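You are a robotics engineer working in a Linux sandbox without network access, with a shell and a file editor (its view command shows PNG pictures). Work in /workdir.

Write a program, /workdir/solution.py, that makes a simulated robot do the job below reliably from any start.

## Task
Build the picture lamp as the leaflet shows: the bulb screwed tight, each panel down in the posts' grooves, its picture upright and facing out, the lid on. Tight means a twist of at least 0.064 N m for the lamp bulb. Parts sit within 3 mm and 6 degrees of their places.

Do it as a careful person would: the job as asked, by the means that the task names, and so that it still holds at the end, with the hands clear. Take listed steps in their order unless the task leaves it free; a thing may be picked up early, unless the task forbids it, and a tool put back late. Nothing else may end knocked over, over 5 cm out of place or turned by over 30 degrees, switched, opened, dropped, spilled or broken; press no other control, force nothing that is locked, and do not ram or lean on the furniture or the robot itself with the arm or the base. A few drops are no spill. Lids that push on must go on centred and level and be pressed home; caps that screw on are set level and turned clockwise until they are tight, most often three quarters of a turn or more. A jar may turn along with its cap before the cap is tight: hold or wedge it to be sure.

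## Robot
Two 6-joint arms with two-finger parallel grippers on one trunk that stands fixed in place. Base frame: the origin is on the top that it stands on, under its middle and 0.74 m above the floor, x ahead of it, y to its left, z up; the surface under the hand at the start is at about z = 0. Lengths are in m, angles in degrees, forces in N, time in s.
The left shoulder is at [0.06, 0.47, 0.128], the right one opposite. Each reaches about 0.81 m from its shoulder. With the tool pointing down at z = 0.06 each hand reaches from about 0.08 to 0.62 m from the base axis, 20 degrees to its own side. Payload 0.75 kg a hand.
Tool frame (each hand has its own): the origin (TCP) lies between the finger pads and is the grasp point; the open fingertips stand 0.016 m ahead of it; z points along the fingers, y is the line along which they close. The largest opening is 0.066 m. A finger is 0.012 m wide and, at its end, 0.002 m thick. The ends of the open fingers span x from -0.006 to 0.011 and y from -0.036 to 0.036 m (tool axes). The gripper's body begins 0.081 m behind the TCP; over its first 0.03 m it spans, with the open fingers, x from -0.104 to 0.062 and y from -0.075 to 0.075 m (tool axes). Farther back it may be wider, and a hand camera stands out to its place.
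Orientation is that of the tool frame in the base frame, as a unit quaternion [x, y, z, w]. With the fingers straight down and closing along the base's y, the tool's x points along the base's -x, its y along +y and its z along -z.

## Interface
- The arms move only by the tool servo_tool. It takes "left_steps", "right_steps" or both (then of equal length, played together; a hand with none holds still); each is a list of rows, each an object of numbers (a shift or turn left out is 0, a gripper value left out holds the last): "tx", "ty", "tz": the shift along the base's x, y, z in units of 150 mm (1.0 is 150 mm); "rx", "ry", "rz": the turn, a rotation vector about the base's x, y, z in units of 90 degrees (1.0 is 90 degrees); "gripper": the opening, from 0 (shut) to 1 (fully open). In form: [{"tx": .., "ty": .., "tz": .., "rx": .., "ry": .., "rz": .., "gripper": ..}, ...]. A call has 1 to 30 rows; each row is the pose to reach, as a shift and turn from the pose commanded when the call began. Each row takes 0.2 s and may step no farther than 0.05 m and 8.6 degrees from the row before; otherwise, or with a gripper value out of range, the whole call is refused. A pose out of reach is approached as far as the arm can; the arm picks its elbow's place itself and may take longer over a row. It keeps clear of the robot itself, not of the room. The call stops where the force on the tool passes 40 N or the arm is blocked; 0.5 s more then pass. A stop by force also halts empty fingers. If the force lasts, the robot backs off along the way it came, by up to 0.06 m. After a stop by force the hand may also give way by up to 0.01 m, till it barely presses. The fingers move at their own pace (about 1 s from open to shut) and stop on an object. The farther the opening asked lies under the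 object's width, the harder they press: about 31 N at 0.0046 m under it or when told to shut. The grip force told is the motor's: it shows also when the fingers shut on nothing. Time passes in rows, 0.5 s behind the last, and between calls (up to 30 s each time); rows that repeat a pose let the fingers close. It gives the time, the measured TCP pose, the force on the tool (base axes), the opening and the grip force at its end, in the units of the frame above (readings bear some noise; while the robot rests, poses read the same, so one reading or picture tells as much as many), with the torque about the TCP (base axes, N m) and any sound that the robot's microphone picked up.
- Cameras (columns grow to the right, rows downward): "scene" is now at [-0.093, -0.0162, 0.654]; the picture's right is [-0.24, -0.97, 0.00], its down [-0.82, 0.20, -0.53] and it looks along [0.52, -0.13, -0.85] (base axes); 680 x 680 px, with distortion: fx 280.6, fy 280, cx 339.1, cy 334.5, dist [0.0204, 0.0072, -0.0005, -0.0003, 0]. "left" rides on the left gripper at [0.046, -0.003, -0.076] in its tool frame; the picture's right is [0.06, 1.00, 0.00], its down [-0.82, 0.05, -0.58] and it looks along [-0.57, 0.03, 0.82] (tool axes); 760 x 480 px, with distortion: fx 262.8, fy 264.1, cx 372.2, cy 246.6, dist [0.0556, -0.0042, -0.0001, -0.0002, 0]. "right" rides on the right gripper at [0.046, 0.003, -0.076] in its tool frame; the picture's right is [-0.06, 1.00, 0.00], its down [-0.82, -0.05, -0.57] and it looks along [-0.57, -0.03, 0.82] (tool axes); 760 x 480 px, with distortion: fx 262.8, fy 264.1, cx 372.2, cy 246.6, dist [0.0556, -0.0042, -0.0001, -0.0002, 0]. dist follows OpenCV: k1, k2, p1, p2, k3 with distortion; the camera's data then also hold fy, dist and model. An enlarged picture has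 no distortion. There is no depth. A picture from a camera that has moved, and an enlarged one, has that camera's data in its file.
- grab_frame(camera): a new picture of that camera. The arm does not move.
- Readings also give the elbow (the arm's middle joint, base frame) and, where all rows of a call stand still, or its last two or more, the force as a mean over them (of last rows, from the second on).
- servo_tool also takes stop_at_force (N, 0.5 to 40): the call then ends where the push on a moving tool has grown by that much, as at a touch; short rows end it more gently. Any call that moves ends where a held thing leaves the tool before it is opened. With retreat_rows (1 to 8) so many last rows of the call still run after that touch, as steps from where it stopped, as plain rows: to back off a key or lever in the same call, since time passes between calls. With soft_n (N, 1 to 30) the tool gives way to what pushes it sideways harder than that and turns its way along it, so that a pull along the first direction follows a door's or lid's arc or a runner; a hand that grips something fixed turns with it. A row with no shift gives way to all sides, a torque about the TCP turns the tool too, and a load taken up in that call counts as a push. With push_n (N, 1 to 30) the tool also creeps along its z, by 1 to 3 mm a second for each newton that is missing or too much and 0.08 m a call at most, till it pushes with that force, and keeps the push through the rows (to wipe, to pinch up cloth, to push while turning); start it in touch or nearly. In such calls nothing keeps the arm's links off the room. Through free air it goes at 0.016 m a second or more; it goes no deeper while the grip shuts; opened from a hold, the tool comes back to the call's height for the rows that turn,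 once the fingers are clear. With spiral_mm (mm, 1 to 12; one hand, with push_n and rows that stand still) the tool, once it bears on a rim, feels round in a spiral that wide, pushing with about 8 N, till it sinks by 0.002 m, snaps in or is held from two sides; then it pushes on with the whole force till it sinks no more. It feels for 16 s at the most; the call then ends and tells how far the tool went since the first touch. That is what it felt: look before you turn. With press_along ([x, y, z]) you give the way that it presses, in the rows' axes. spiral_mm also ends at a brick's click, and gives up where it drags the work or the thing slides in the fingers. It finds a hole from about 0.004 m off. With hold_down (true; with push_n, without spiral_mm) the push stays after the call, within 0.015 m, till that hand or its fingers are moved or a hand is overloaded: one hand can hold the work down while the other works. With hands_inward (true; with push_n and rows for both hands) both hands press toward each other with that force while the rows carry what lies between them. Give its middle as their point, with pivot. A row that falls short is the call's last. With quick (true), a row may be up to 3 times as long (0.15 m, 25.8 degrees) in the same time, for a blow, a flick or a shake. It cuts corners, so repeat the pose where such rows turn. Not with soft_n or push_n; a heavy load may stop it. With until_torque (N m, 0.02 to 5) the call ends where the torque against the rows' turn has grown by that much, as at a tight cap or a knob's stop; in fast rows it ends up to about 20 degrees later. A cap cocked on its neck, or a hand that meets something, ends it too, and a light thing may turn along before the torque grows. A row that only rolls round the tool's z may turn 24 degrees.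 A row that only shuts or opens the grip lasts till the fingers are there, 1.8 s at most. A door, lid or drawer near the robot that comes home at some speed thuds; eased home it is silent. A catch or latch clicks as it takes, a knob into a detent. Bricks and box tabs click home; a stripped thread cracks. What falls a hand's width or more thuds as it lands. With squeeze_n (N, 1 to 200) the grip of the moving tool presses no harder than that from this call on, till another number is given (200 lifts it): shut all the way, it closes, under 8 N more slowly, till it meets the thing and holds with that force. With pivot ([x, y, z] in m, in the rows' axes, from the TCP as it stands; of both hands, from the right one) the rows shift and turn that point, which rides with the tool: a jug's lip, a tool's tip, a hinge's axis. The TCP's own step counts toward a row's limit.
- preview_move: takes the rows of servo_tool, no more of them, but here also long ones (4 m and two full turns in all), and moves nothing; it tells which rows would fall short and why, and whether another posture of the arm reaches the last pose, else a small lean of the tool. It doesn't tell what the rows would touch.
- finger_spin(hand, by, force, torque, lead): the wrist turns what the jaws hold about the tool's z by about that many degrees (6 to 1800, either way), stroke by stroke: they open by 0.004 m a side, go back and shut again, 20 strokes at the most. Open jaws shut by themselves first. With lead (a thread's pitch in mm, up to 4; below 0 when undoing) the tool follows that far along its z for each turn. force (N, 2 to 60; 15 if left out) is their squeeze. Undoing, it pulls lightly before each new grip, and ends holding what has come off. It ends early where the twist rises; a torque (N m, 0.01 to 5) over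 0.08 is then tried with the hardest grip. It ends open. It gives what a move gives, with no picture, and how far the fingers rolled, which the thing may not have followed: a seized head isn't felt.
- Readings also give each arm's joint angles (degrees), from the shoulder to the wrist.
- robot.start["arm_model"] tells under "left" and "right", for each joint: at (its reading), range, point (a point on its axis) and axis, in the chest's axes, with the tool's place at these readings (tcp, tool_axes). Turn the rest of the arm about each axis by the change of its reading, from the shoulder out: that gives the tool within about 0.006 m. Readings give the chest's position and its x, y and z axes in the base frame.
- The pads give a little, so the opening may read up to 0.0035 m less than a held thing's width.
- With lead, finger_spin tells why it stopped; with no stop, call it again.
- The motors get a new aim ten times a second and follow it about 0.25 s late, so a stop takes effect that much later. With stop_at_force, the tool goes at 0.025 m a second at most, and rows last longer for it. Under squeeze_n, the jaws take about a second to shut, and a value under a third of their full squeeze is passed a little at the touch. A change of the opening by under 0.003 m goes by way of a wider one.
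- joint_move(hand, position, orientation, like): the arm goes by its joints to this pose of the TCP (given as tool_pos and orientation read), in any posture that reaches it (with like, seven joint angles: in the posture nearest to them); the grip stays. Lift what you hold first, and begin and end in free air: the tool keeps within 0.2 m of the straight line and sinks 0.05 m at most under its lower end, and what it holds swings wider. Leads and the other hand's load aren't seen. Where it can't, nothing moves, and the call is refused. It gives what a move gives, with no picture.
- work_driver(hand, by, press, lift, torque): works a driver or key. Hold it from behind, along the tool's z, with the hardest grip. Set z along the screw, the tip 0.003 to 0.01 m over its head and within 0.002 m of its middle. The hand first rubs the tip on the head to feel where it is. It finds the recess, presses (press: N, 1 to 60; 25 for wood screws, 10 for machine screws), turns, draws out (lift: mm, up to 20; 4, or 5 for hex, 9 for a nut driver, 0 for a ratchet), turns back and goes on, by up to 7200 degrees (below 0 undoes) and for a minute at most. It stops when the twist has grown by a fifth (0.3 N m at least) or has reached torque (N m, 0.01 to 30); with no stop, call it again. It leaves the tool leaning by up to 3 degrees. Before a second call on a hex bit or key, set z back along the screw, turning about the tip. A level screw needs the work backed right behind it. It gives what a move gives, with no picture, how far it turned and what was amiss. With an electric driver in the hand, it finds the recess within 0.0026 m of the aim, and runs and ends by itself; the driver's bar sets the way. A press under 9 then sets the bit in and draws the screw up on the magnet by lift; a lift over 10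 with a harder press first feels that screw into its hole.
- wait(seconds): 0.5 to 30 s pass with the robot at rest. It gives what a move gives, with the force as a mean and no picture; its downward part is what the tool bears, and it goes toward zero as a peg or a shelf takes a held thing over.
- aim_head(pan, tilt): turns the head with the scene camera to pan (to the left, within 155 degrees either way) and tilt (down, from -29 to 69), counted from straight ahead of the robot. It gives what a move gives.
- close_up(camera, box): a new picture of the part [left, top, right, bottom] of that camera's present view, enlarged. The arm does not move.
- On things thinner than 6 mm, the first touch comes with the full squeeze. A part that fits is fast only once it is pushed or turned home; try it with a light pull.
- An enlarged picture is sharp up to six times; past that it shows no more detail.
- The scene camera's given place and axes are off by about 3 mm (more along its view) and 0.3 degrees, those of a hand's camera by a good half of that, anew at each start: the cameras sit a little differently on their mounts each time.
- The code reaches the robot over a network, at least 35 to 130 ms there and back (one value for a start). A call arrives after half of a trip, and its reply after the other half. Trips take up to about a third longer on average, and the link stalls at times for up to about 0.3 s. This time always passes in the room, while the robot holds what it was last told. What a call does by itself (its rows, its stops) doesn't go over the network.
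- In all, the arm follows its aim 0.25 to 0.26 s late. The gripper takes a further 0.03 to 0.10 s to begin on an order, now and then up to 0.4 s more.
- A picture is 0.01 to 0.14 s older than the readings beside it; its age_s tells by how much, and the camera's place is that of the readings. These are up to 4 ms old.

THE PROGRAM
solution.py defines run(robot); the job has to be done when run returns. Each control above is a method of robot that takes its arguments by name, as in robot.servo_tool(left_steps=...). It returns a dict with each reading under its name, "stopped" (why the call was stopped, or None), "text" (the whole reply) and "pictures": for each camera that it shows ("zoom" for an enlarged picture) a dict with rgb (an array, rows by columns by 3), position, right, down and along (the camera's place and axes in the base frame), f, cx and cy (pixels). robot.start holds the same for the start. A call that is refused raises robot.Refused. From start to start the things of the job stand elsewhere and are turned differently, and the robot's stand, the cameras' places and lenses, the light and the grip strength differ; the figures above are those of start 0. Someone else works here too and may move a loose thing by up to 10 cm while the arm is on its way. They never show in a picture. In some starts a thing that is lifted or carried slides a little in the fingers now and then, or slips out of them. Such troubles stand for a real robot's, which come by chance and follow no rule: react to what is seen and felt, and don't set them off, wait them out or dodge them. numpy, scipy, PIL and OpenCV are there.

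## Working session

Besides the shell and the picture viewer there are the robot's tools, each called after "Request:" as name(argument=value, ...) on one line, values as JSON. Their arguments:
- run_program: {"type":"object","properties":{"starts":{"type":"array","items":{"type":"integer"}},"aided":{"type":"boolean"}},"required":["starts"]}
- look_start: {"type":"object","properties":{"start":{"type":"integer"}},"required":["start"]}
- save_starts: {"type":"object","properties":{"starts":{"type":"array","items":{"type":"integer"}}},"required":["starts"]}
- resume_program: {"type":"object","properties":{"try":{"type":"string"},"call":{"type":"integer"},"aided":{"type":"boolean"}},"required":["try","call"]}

Start 0 reads:
clock: 0.0
left_tool_pos: [0.3528, 0.0351, 0.2185]
left_orientation: [0.001, 1.0, 0.006, -0.004]
left_force: [-1.1, 1.6, -1.6]
left_torque: [-0.03, -0.04, 0.01]
left_finger_gap: 0.066
left_finger_force: 0.0
left_joint angles: [56.0, 43.4, 0.0, 24.5, 0.0, 113.0, 55.9]
left_elbow: [0.2001, 0.2612, 0.3067]
right_tool_pos: [0.327, -0.3123, 0.2729]
right_orientation: [0.0, 1.0, -0.003, -0.004]
right_force: [-1.2, -0.4, -0.8]
right_torque: [0.01, 0.0, 0.02]
right_finger_gap: 0.0659
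right_finger_force: 0.0
right_joint angles: [30.6, -8.5, 0.0, 90.9, -0.1, 98.1, 30.5]
right_elbow: [0.0726, -0.4644, 0.4328]
chest position: [-0.0, -0.0, 0.1278]
chest axes: [[1.0, 0.0, 0.0], [0.0, 1.0, 0.0], [0.0, 0.0, 1.0]]
head pan, tilt: [-13.6, 57.9]
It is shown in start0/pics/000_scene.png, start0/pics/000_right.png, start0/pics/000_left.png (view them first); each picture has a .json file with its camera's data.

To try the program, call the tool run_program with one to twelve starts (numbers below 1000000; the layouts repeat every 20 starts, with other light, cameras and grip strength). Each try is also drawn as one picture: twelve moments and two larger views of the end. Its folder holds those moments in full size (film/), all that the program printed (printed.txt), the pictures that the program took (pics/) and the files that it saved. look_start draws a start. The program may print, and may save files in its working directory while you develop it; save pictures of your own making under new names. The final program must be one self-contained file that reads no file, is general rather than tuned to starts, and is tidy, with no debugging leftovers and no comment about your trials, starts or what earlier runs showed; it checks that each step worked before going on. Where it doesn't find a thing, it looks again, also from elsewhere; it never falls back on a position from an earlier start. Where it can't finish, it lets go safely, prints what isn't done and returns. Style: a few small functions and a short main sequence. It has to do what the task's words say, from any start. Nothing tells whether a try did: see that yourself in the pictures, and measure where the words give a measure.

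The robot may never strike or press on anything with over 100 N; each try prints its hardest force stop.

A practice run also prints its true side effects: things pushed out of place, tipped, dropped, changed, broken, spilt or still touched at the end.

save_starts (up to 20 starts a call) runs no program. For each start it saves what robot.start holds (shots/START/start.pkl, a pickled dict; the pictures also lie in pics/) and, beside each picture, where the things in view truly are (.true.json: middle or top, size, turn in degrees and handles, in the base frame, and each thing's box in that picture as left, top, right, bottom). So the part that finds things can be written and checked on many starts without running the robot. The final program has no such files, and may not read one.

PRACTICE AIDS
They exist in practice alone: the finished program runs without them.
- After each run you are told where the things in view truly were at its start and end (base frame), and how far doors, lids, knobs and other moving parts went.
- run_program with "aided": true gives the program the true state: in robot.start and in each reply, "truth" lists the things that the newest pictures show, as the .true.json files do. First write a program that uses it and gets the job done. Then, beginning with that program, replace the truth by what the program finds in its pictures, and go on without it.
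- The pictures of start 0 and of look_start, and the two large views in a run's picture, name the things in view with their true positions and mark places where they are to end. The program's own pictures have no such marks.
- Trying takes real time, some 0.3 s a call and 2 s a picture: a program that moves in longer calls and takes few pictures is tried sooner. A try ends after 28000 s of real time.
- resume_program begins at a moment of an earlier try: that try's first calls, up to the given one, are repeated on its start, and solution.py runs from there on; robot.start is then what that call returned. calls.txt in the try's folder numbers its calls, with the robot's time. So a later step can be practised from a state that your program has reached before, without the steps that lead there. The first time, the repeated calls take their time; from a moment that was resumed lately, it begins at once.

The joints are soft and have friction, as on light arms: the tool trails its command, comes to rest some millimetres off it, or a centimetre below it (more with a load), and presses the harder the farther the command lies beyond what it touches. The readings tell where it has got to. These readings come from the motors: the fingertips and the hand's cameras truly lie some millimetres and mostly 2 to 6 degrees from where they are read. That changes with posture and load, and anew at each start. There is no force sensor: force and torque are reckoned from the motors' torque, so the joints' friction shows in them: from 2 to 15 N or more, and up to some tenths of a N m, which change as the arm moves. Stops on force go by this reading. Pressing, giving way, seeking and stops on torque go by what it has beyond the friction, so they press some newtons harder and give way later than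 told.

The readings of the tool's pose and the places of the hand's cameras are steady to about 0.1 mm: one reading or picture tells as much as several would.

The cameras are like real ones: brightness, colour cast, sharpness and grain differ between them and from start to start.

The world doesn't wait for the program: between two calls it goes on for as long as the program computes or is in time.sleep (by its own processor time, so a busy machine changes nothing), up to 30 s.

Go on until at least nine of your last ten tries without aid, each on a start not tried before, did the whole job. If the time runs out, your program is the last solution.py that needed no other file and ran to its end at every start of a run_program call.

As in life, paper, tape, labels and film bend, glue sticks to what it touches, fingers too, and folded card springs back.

```bash
cd /workdir; ls -laR . | head -50; cat start0/pics/*.json; nproc; python3 -c "import cv2, scipy, numpy; print(cv2.__version__, scipy.__version__, numpy.__version__)"; python3 --version
```

```text
.:
total 16
drwxr-xr-x  4 agent agent 4096 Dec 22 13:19 .
drwxr-xr-x 22 root  root  4096 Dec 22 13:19 ..
drwxr-xr-x  2 agent agent 4096 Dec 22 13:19 pics
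drwxr-xr-x  3 agent agent 4096 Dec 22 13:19 start0

./pics:
total 8
drwxr-xr-x 2 agent agent 4096 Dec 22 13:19 .
drwxr-xr-x 4 agent agent 4096 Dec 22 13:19 ..

./start0:
total 12
drwxr-xr-x 3 agent agent 4096 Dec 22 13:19 .
drwxr-xr-x 4 agent agent 4096 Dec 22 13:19 ..
drwxr-xr-x 2 agent agent 4096 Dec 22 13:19 pics

./start0/pics:
total 1544
drwxr-xr-x 2 agent agent   4096 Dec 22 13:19 .
drwxr-xr-x 3 agent agent   4096 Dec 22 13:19 ..
-rw-r--r-- 1 agent agent    277 Jan  1  1970 000_left.json
-rw-r--r-- 1 agent agent 428560 Jan  1  1970 000_left.png
-rw-r--r-- 1 agent agent    278 Jan  1  1970 000_right.json
-rw-r--r-- 1 agent agent 457592 Jan  1  1970 000_right.png
-rw-r--r-- 1 agent agent    278 Jan  1  1970 000_scene.json
-rw-r--r-- 1 agent agent 671349 Jan  1  1970 000_scene.png
{"position": [0.3077, 0.033, 0.2957], "right": [-0.0599, 0.9981, 0.0137], "down": [0.8207, 0.0414, 0.5698], "along": [0.5682, 0.0454, -0.8217], "f": 262.8, "cx": 372.2, "cy": 246.6, "fy": 264.1, "dist": [0.0556, -0.0042, -0.0001, -0.0002, 0], "model": "radial", "age_s": 0.028}{"position": [0.2807, -0.309, 0.3493], "right": [0.0576, 0.9983, -0.0051], "down": [0.8205, -0.0444, 0.5699], "along": [0.5688, -0.037, -0.8217], "f": 262.8, "cx": 372.2, "cy": 246.6, "fy": 264.1, "dist": [0.0556, -0.0042, -0.0001, -0.0002, 0], "model": "radial", "age_s": 0.05}{"position": [-0.093, -0.0162, 0.654], "right": [-0.2358, -0.9718, 0.0], "down": [-0.8234, 0.1998, -0.5311], "along": [0.5161, -0.1252, -0.8473], "f": 280.6, "cx": 339.1, "cy": 334.5, "fy": 280.0, "dist": [0.0204, 0.0072, -0.0005, -0.0003, 0], "model": "radial", "age_s": 0.021}2
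4.12.0 1.16.1 2.3.5
Python 3.13.15
```

View /workdir/start0/pics/000_scene.png

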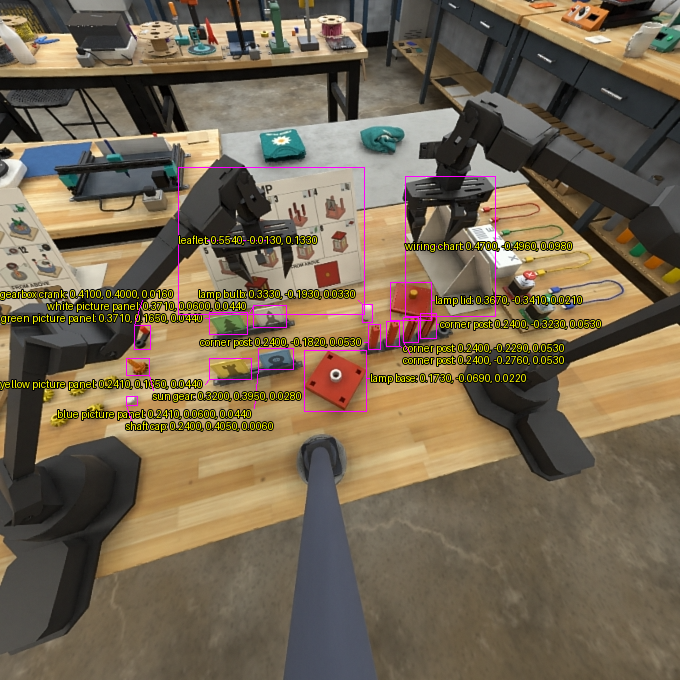

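View /workdir/start0/pics/000_right.png

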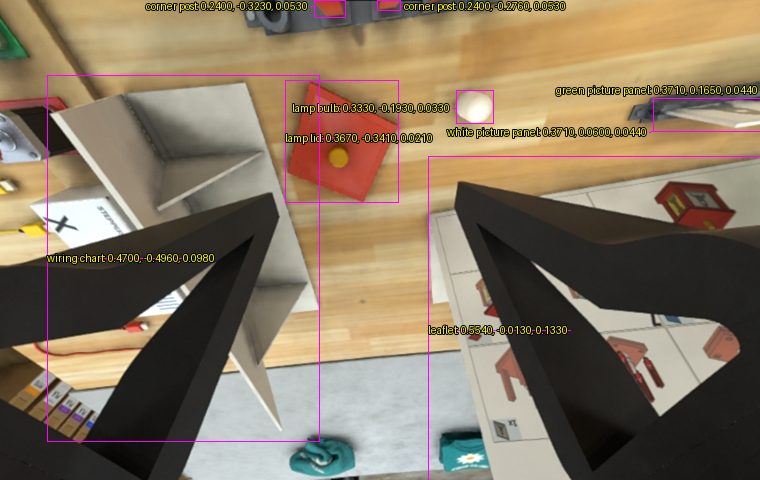

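View /workdir/start0/pics/000_left.png

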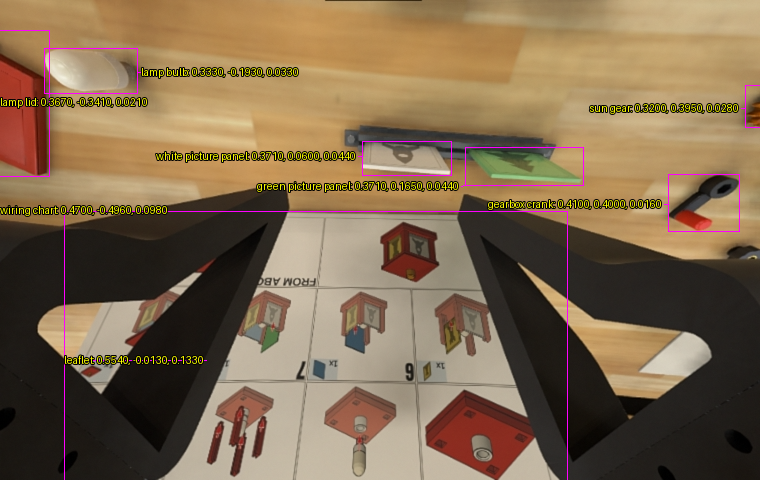

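Request:
save_starts(starts=[0,1,2,3,4,5,6,7,8,9,10,11,12,13,14,15,16,17,18,19])

```text
shots/0: start.pkl, pics/000_scene.true.json, pics/000_right.true.json, pics/000_left.true.json
shots/1: start.pkl, pics/000_scene.true.json, pics/000_right.true.json, pics/000_left.true.json
shots/2: start.pkl, pics/000_scene.true.json, pics/000_right.true.json, pics/000_left.true.json
shots/3: start.pkl, pics/000_scene.true.json, pics/000_right.true.json, pics/000_left.true.json
shots/4: start.pkl, pics/000_scene.true.json, pics/000_right.true.json, pics/000_left.true.json
shots/5: start.pkl, pics/000_scene.true.json, pics/000_right.true.json, pics/000_left.true.json
shots/6: start.pkl, pics/000_scene.true.json, pics/000_right.true.json, pics/000_left.true.json
shots/7: start.pkl, pics/000_scene.true.json, pics/000_right.true.json, pics/000_left.true.json
shots/8: start.pkl, pics/000_scene.true.json, pics/000_right.true.json, pics/000_left.true.json
shots/9: start.pkl, pics/000_scene.true.json, pics/000_right.true.json, pics/000_left.true.json
shots/10: start.pkl, pics/000_scene.true.json, pics/000_right.true.json, pics/000_left.true.json
shots/11: start.pkl, pics/000_scene.true.json, pics/000_right.true.json, pics/000_left.true.json
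shots/12: start.pkl, pics/000_scene.true.json, pics/000_right.true.json, pics/000_left.true.json
shots/13: start.pkl, pics/000_scene.true.json, pics/000_right.true.json, pics/000_left.true.json
shots/14: start.pkl, pics/000_scene.true.json, pics/000_right.true.json, pics/000_left.true.json
shots/15: start.pkl, pics/000_scene.true.json, pics/000_right.true.json, pics/000_left.true.json
shots/16: start.pkl, pics/000_scene.true.json, pics/000_right.true.json, pics/000_left.true.json
shots/17: start.pkl, pics/000_scene.true.json, pics/000_right.true.json, pics/000_left.true.json
shots/18: start.pkl, pics/000_scene.true.json, pics/000_right.true.json, pics/000_left.true.json
shots/19: start.pkl, pics/000_scene.true.json, pics/000_right.true.json, pics/000_left.true.json
```

Request:
look_start(start=1)

```text
clock: 0.0
left_tool_pos: [0.3482, 0.0657, 0.2185]
left_orientation: [0.001, 1.0, 0.007, -0.004]
left_force: [0.8, 0.4, -0.9]
left_torque: [0.0, -0.04, 0.01]
left_finger_gap: 0.0659
left_finger_force: 0.1
left_joint angles: [54.5, 31.3, 0.0, 46.2, 0.0, 103.4, 54.4]
left_elbow: [0.1788, 0.2992, 0.3519]
right_tool_pos: [0.3098, -0.1727, 0.2913]
right_orientation: [-0.001, 1.0, -0.004, -0.003]
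right_force: [0.4, 0.1, 0.2]
right_torque: [0.03, -0.02, 0.02]
right_finger_gap: 0.0661
right_finger_force: 0.0
right_joint angles: [50.0, 7.8, 0.0, 67.9, 0.0, 104.9, 49.8]
right_elbow: [0.1254, -0.3962, 0.4183]
chest position: [-0.0001, -0.0001, 0.1282]
chest axes: [[1.0, 0.0, 0.0], [0.0, 1.0, 0.0], [0.0, 0.0, 1.0]]
head pan, tilt: [-0.6, 58.4]
pictures: runs/002_start1/pics/000_scene.png, runs/002_start1/pics/000_right.png, runs/002_start1/pics/000_left.png
```

```bash
cd /workdir; ls -R shots/0 runs; cat shots/0/pics/000_scene.true.json; python3 -c "
import pickle
d=pickle.load(open('shots/0/start.pkl','rb'))
for k,v in d.items():
    if k=='pictures':
        for c,p in v.items(): print(c,{a:(b.shape if a=='rgb' else b) for a,b in p.items()})
    else: print(k,repr(v))
"
```

```text
runs:
002_start1

runs/002_start1:
pics

runs/002_start1/pics:
000_left.json
000_left.png
000_right.json
000_right.png
000_scene.json
000_scene.png

shots/0:
pics
start.pkl

shots/0/pics:
000_left.json
000_left.png
000_left.true.json
000_right.json
000_right.png
000_right.true.json
000_scene.json
000_scene.png
000_scene.true.json
{"time_s": 0.0, "things": [{"name": "lamp base", "centre": [0.173, -0.069, 0.022], "size": [0.108, 0.108, 0.044], "yaw": 137.0, "tilt": 0, "foot_top_z": [0.0, 0.044], "box": [304, 350, 366, 411]}, {"name": "corner post", "centre": [0.24, -0.182, 0.053], "size": [0.016, 0.016, 0.096], "yaw": 90.0, "tilt": 0, "foot_top_z": [0.005, 0.101], "box": [368, 324, 380, 349]}, {"name": "corner post", "centre": [0.24, -0.229, 0.053], "size": [0.016, 0.016, 0.096], "yaw": 90.0, "tilt": 0, "foot_top_z": [0.005, 0.101], "box": [386, 321, 399, 346]}, {"name": "corner post", "centre": [0.24, -0.276, 0.053], "size": [0.016, 0.016, 0.096], "yaw": 0.0, "tilt": 0, "foot_top_z": [0.005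, 0.101], "box": [403, 317, 418, 342]}, {"name": "corner post", "centre": [0.24, -0.323, 0.053], "size": [0.016, 0.016, 0.096], "yaw": -90.0, "tilt": 0, "foot_top_z": [0.005, 0.101], "box": [420, 313, 436, 338]}, {"name": "white picture panel", "centre": [0.371, 0.06, 0.044], "size": [0.071, 0.003, 0.082], "yaw": -90.0, "tilt": 2, "foot_top_z": [0.003, 0.085], "box": [253, 305, 286, 327]}, {"name": "yellow picture panel", "centre": [0.241, 0.165, 0.044], "size": [0.071, 0.003, 0.082], "yaw": -90.0, "tilt": 2, "foot_top_z": [0.003, 0.085], "box": [209, 358, 251, 379]}, {"name": "blue picture panel", "centre": [0.241, 0.06, 0.044], "size": [0.071, 0.003, 0.082], "yaw": -90.0, "tilt": 2, "foot_top_z": [0.003, 0.085], "box": [258, 348, 293, 369]}, {"name": "green picture panel", "centre": [0.371, 0.165, 0.044], "size": [0.071, 0.003, 0.082], "yaw": -90.0, "tilt": 2, "foot_top_z": [0.003, 0.085], "box": [209, 312, 247, 334]}, {"name": "lamp lid", "centre": [0.367, -0.341, 0.021], "size": [0.106, 0.106, 0.042], "yaw": -120.0, "tilt": 0, "foot_top_z": [0.0, 0.042], "box": [390, 282, 431, 320]}, {"name": "lamp bulb", "centre": [0.333, -0.193, 0.033], "size": [0.025, 0.024, 0.065], "yaw": -163.0, "tilt": 0, "foot_top_z": [0.0, 0.065], "box": [362, 304, 372, 322]}, {"name": "leaflet", "centre": [0.554, -0.013, 0.133], "size": [0.42, 0.193, 0.265], "yaw": -86.0, "tilt": 0, "foot_top_z": [0.0, 0.265], "box": [178, 167, 364, 314]}, {"name": "wiring chart", "centre": [0.47, -0.496, 0.098], "size": [0.36, 0.133, 0.196], "yaw": 0.0, "tilt": 0, "foot_top_z": [0.0, 0.196], "box": [405, 176, 495, 316]}, {"name": "sun gear", "centre": [0.32, 0.395, 0.028], "size": [0.034, 0.034, 0.056], "yaw": -90.0, "tilt": 0, "foot_top_z": [0.0, 0.056], "box": [126, 358, 149, 375]}, {"name": "gearbox crank",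 "centre": [0.41, 0.4, 0.016], "size": [0.054, 0.022, 0.032], "yaw": -20.0, "tilt": 0, "foot_top_z": [0.0, 0.032], "box": [134, 325, 150, 349]}, {"name": "shaft cap", "centre": [0.24, 0.405, 0.006], "size": [0.018, 0.018, 0.012], "yaw": 0.0, "tilt": 0, "foot_top_z": [0.0, 0.012], "box": [126, 396, 137, 405]}]}stopped None
text 'clock: 0.0\nleft_tool_pos: [0.3528, 0.0351, 0.2185]\nleft_orientation: [0.001, 1.0, 0.006, -0.004]\nleft_force: [-1.1, 1.6, -1.6]\nleft_torque: [-0.03, -0.04, 0.01]\nleft_finger_gap: 0.066\nleft_finger_force: 0.0\nleft_joint angles: [56.0, 43.4, 0.0, 24.5, 0.0, 113.0, 55.9]\nleft_elbow: [0.2001, 0.2612, 0.3067]\nright_tool_pos: [0.327, -0.3123, 0.2729]\nright_orientation: [0.0, 1.0, -0.003, -0.004]\nright_force: [-1.2, -0.4, -0.8]\nright_torque: [0.01, 0.0, 0.02]\nright_finger_gap: 0.0659\nright_finger_force: 0.0\nright_joint angles: [30.6, -8.5, 0.0, 90.9, -0.1, 98.1, 30.5]\nright_elbow: [0.0726, -0.4644, 0.4328]\nchest position: [-0.0, -0.0, 0.1278]\nchest axes: [[1.0, 0.0, 0.0], [0.0, 1.0, 0.0], [0.0, 0.0, 1.0]]\nhead pan, tilt: [-13.6, 57.9]'
clock 0.0
left_tool_pos [0.3528, 0.0351, 0.2185]
left_orientation [0.001, 1.0, 0.006, -0.004]
left_force [-1.1, 1.6, -1.6]
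left_torque [-0.03, -0.04, 0.01]
left_finger_gap 0.066
left_finger_force 0.0
left_joint angles [56.0, 43.4, 0.0, 24.5, 0.0, 113.0, 55.9]
left_elbow [0.2001, 0.2612, 0.3067]
right_tool_pos [0.327, -0.3123, 0.2729]
right_orientation [0.0, 1.0, -0.003, -0.004]
right_force [-1.2, -0.4, -0.8]
right_torque [0.01, 0.0, 0.02]
right_finger_gap 0.0659
right_finger_force 0.0
right_joint angles [30.6, -8.5, 0.0, 90.9, -0.1, 98.1, 30.5]
right_elbow [0.0726, -0.4644, 0.4328]
chest position [-0.0, -0.0, 0.1278]
chest axes [[1.0, 0.0, 0.0], [0.0, 1.0, 0.0], [0.0, 0.0, 1.0]]
head pan, tilt [-13.6, 57.9]
scene {'position': array([-0.093 , -0.0162,  0.654 ]), 'right': array([-0.2358, -0.9718,  0.    ]), 'down': array([-0.8234,  0.1998, -0.5311]), 'along': array([ 0.5161, -0.1252, -0.8473]), 'f': 280.6, 'cx': 339.1, 'cy': 334.5, 'fy': 280.0, 'dist': array([ 0.0204,  0.0072, -0.0005, -0.0003,  0.    ]), 'model': 'radial', 'age_s': 0.021, 'rgb': (680, 680, 3)}
right {'position': array([ 0.2807, -0.309 ,  0.3493]), 'right': array([ 0.0576,  0.9983, -0.0051]), 'down': array([ 0.8205, -0.0444,  0.5699]), 'along': array([ 0.5688, -0.037 , -0.8217]), 'f': 262.8, 'cx': 372.2, 'cy': 246.6, 'fy': 264.1, 'dist': array([ 0.0556, -0.0042, -0.0001, -0.0002,  0.    ]), 'model': 'radial', 'age_s': 0.05, 'rgb': (480, 760, 3)}
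left {'position': array([0.3077, 0.033 , 0.2957]), 'right': array([-0.0599,  0.9981,  0.0137]), 'down': array([0.8207, 0.0414, 0.5698]), 'along': array([ 0.5682,  0.0454, -0.8217]), 'f': 262.8, 'cx': 372.2, 'cy': 246.6, 'fy': 264.1, 'dist': array([ 0.0556, -0.0042, -0.0001, -0.0002,  0.    ]), 'model': 'radial', 'age_s': 0.028, 'rgb': (480, 760, 3)}
arm_model {'left': {'at': [56.03, 43.39, 0.0, 24.46, 0.04, 113.01, 55.94], 'range': [[-175.0, 175.0], [-104.0, 70.0], [0.0, 0.0], [2.0, 178.0], [-175.0, 175.0], [-105.0, 126.0], [-175.0, 175.0]], 'point': [[0.06, 0.47, -0.048], [0.06, 0.47, 0.0], [0.06, 0.47, 0.0], [0.1993, 0.2632, 0.1771], [0.3029, 0.1096, 0.2525], [0.3546, 0.0327, 0.2902], [0.3537, 0.034, 0.1855]], 'axis': [[0.0, 0.0, -1.0], [0.8293, 0.5588, 0.0], [0.0, 0.0, 0.0], [0.8293, 0.5588, 0.0], [-0.5176, 0.7681, -0.377], [0.8295, 0.5586, -0.0007], [0.009, -0.0121, 0.9999]], 'slides': [False, False, False, False, False, False, False], 'tcp': [0.3529, 0.0352, 0.0905], 'tool_axes': [[-1.0, 0.0009, 0.0082], [0.001, 0.9999, 0.0121], [-0.0082, 0.0121, -0.9999]]}, 'right': {'at': [30.61, -8.46, 0.0, 90.95, -0.06, 98.07, 30.51], 'range': [[-175.0, 175.0], [-104.0, 70.0], [0.0, 0.0], [2.0, 178.0], [-175.0, 175.0], [-105.0, 126.0], [-175.0, 175.0]], 'point': [[0.06, -0.47, -0.048], [0.06, -0.47, 0.0], [0.06, -0.47, 0.0], [0.0727, -0.4625, 0.3055], [0.2433, -0.3615, 0.3317], [0.3287, -0.311, 0.3448], [0.3278, -0.3116, 0.24]], 'axis': [[0.0, 0.0, 1.0], [-0.5092, 0.8606, 0.0], [0.0, 0.0, 0.0], [-0.5092, 0.8606, 0.0], [0.8532, 0.5049, 0.1308], [-0.5091, 0.8607, -0.001], [-0.0078, -0.0058, -1.0]], 'slides': [False, False, False, False, False, False, False], 'tcp': [0.3272, -0.3122, 0.145], 'tool_axes': [[-1.0, -0.0008, 0.007], [-0.0008, 1.0, -0.0058], [-0.007, -0.0058, -1.0]]}}
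```

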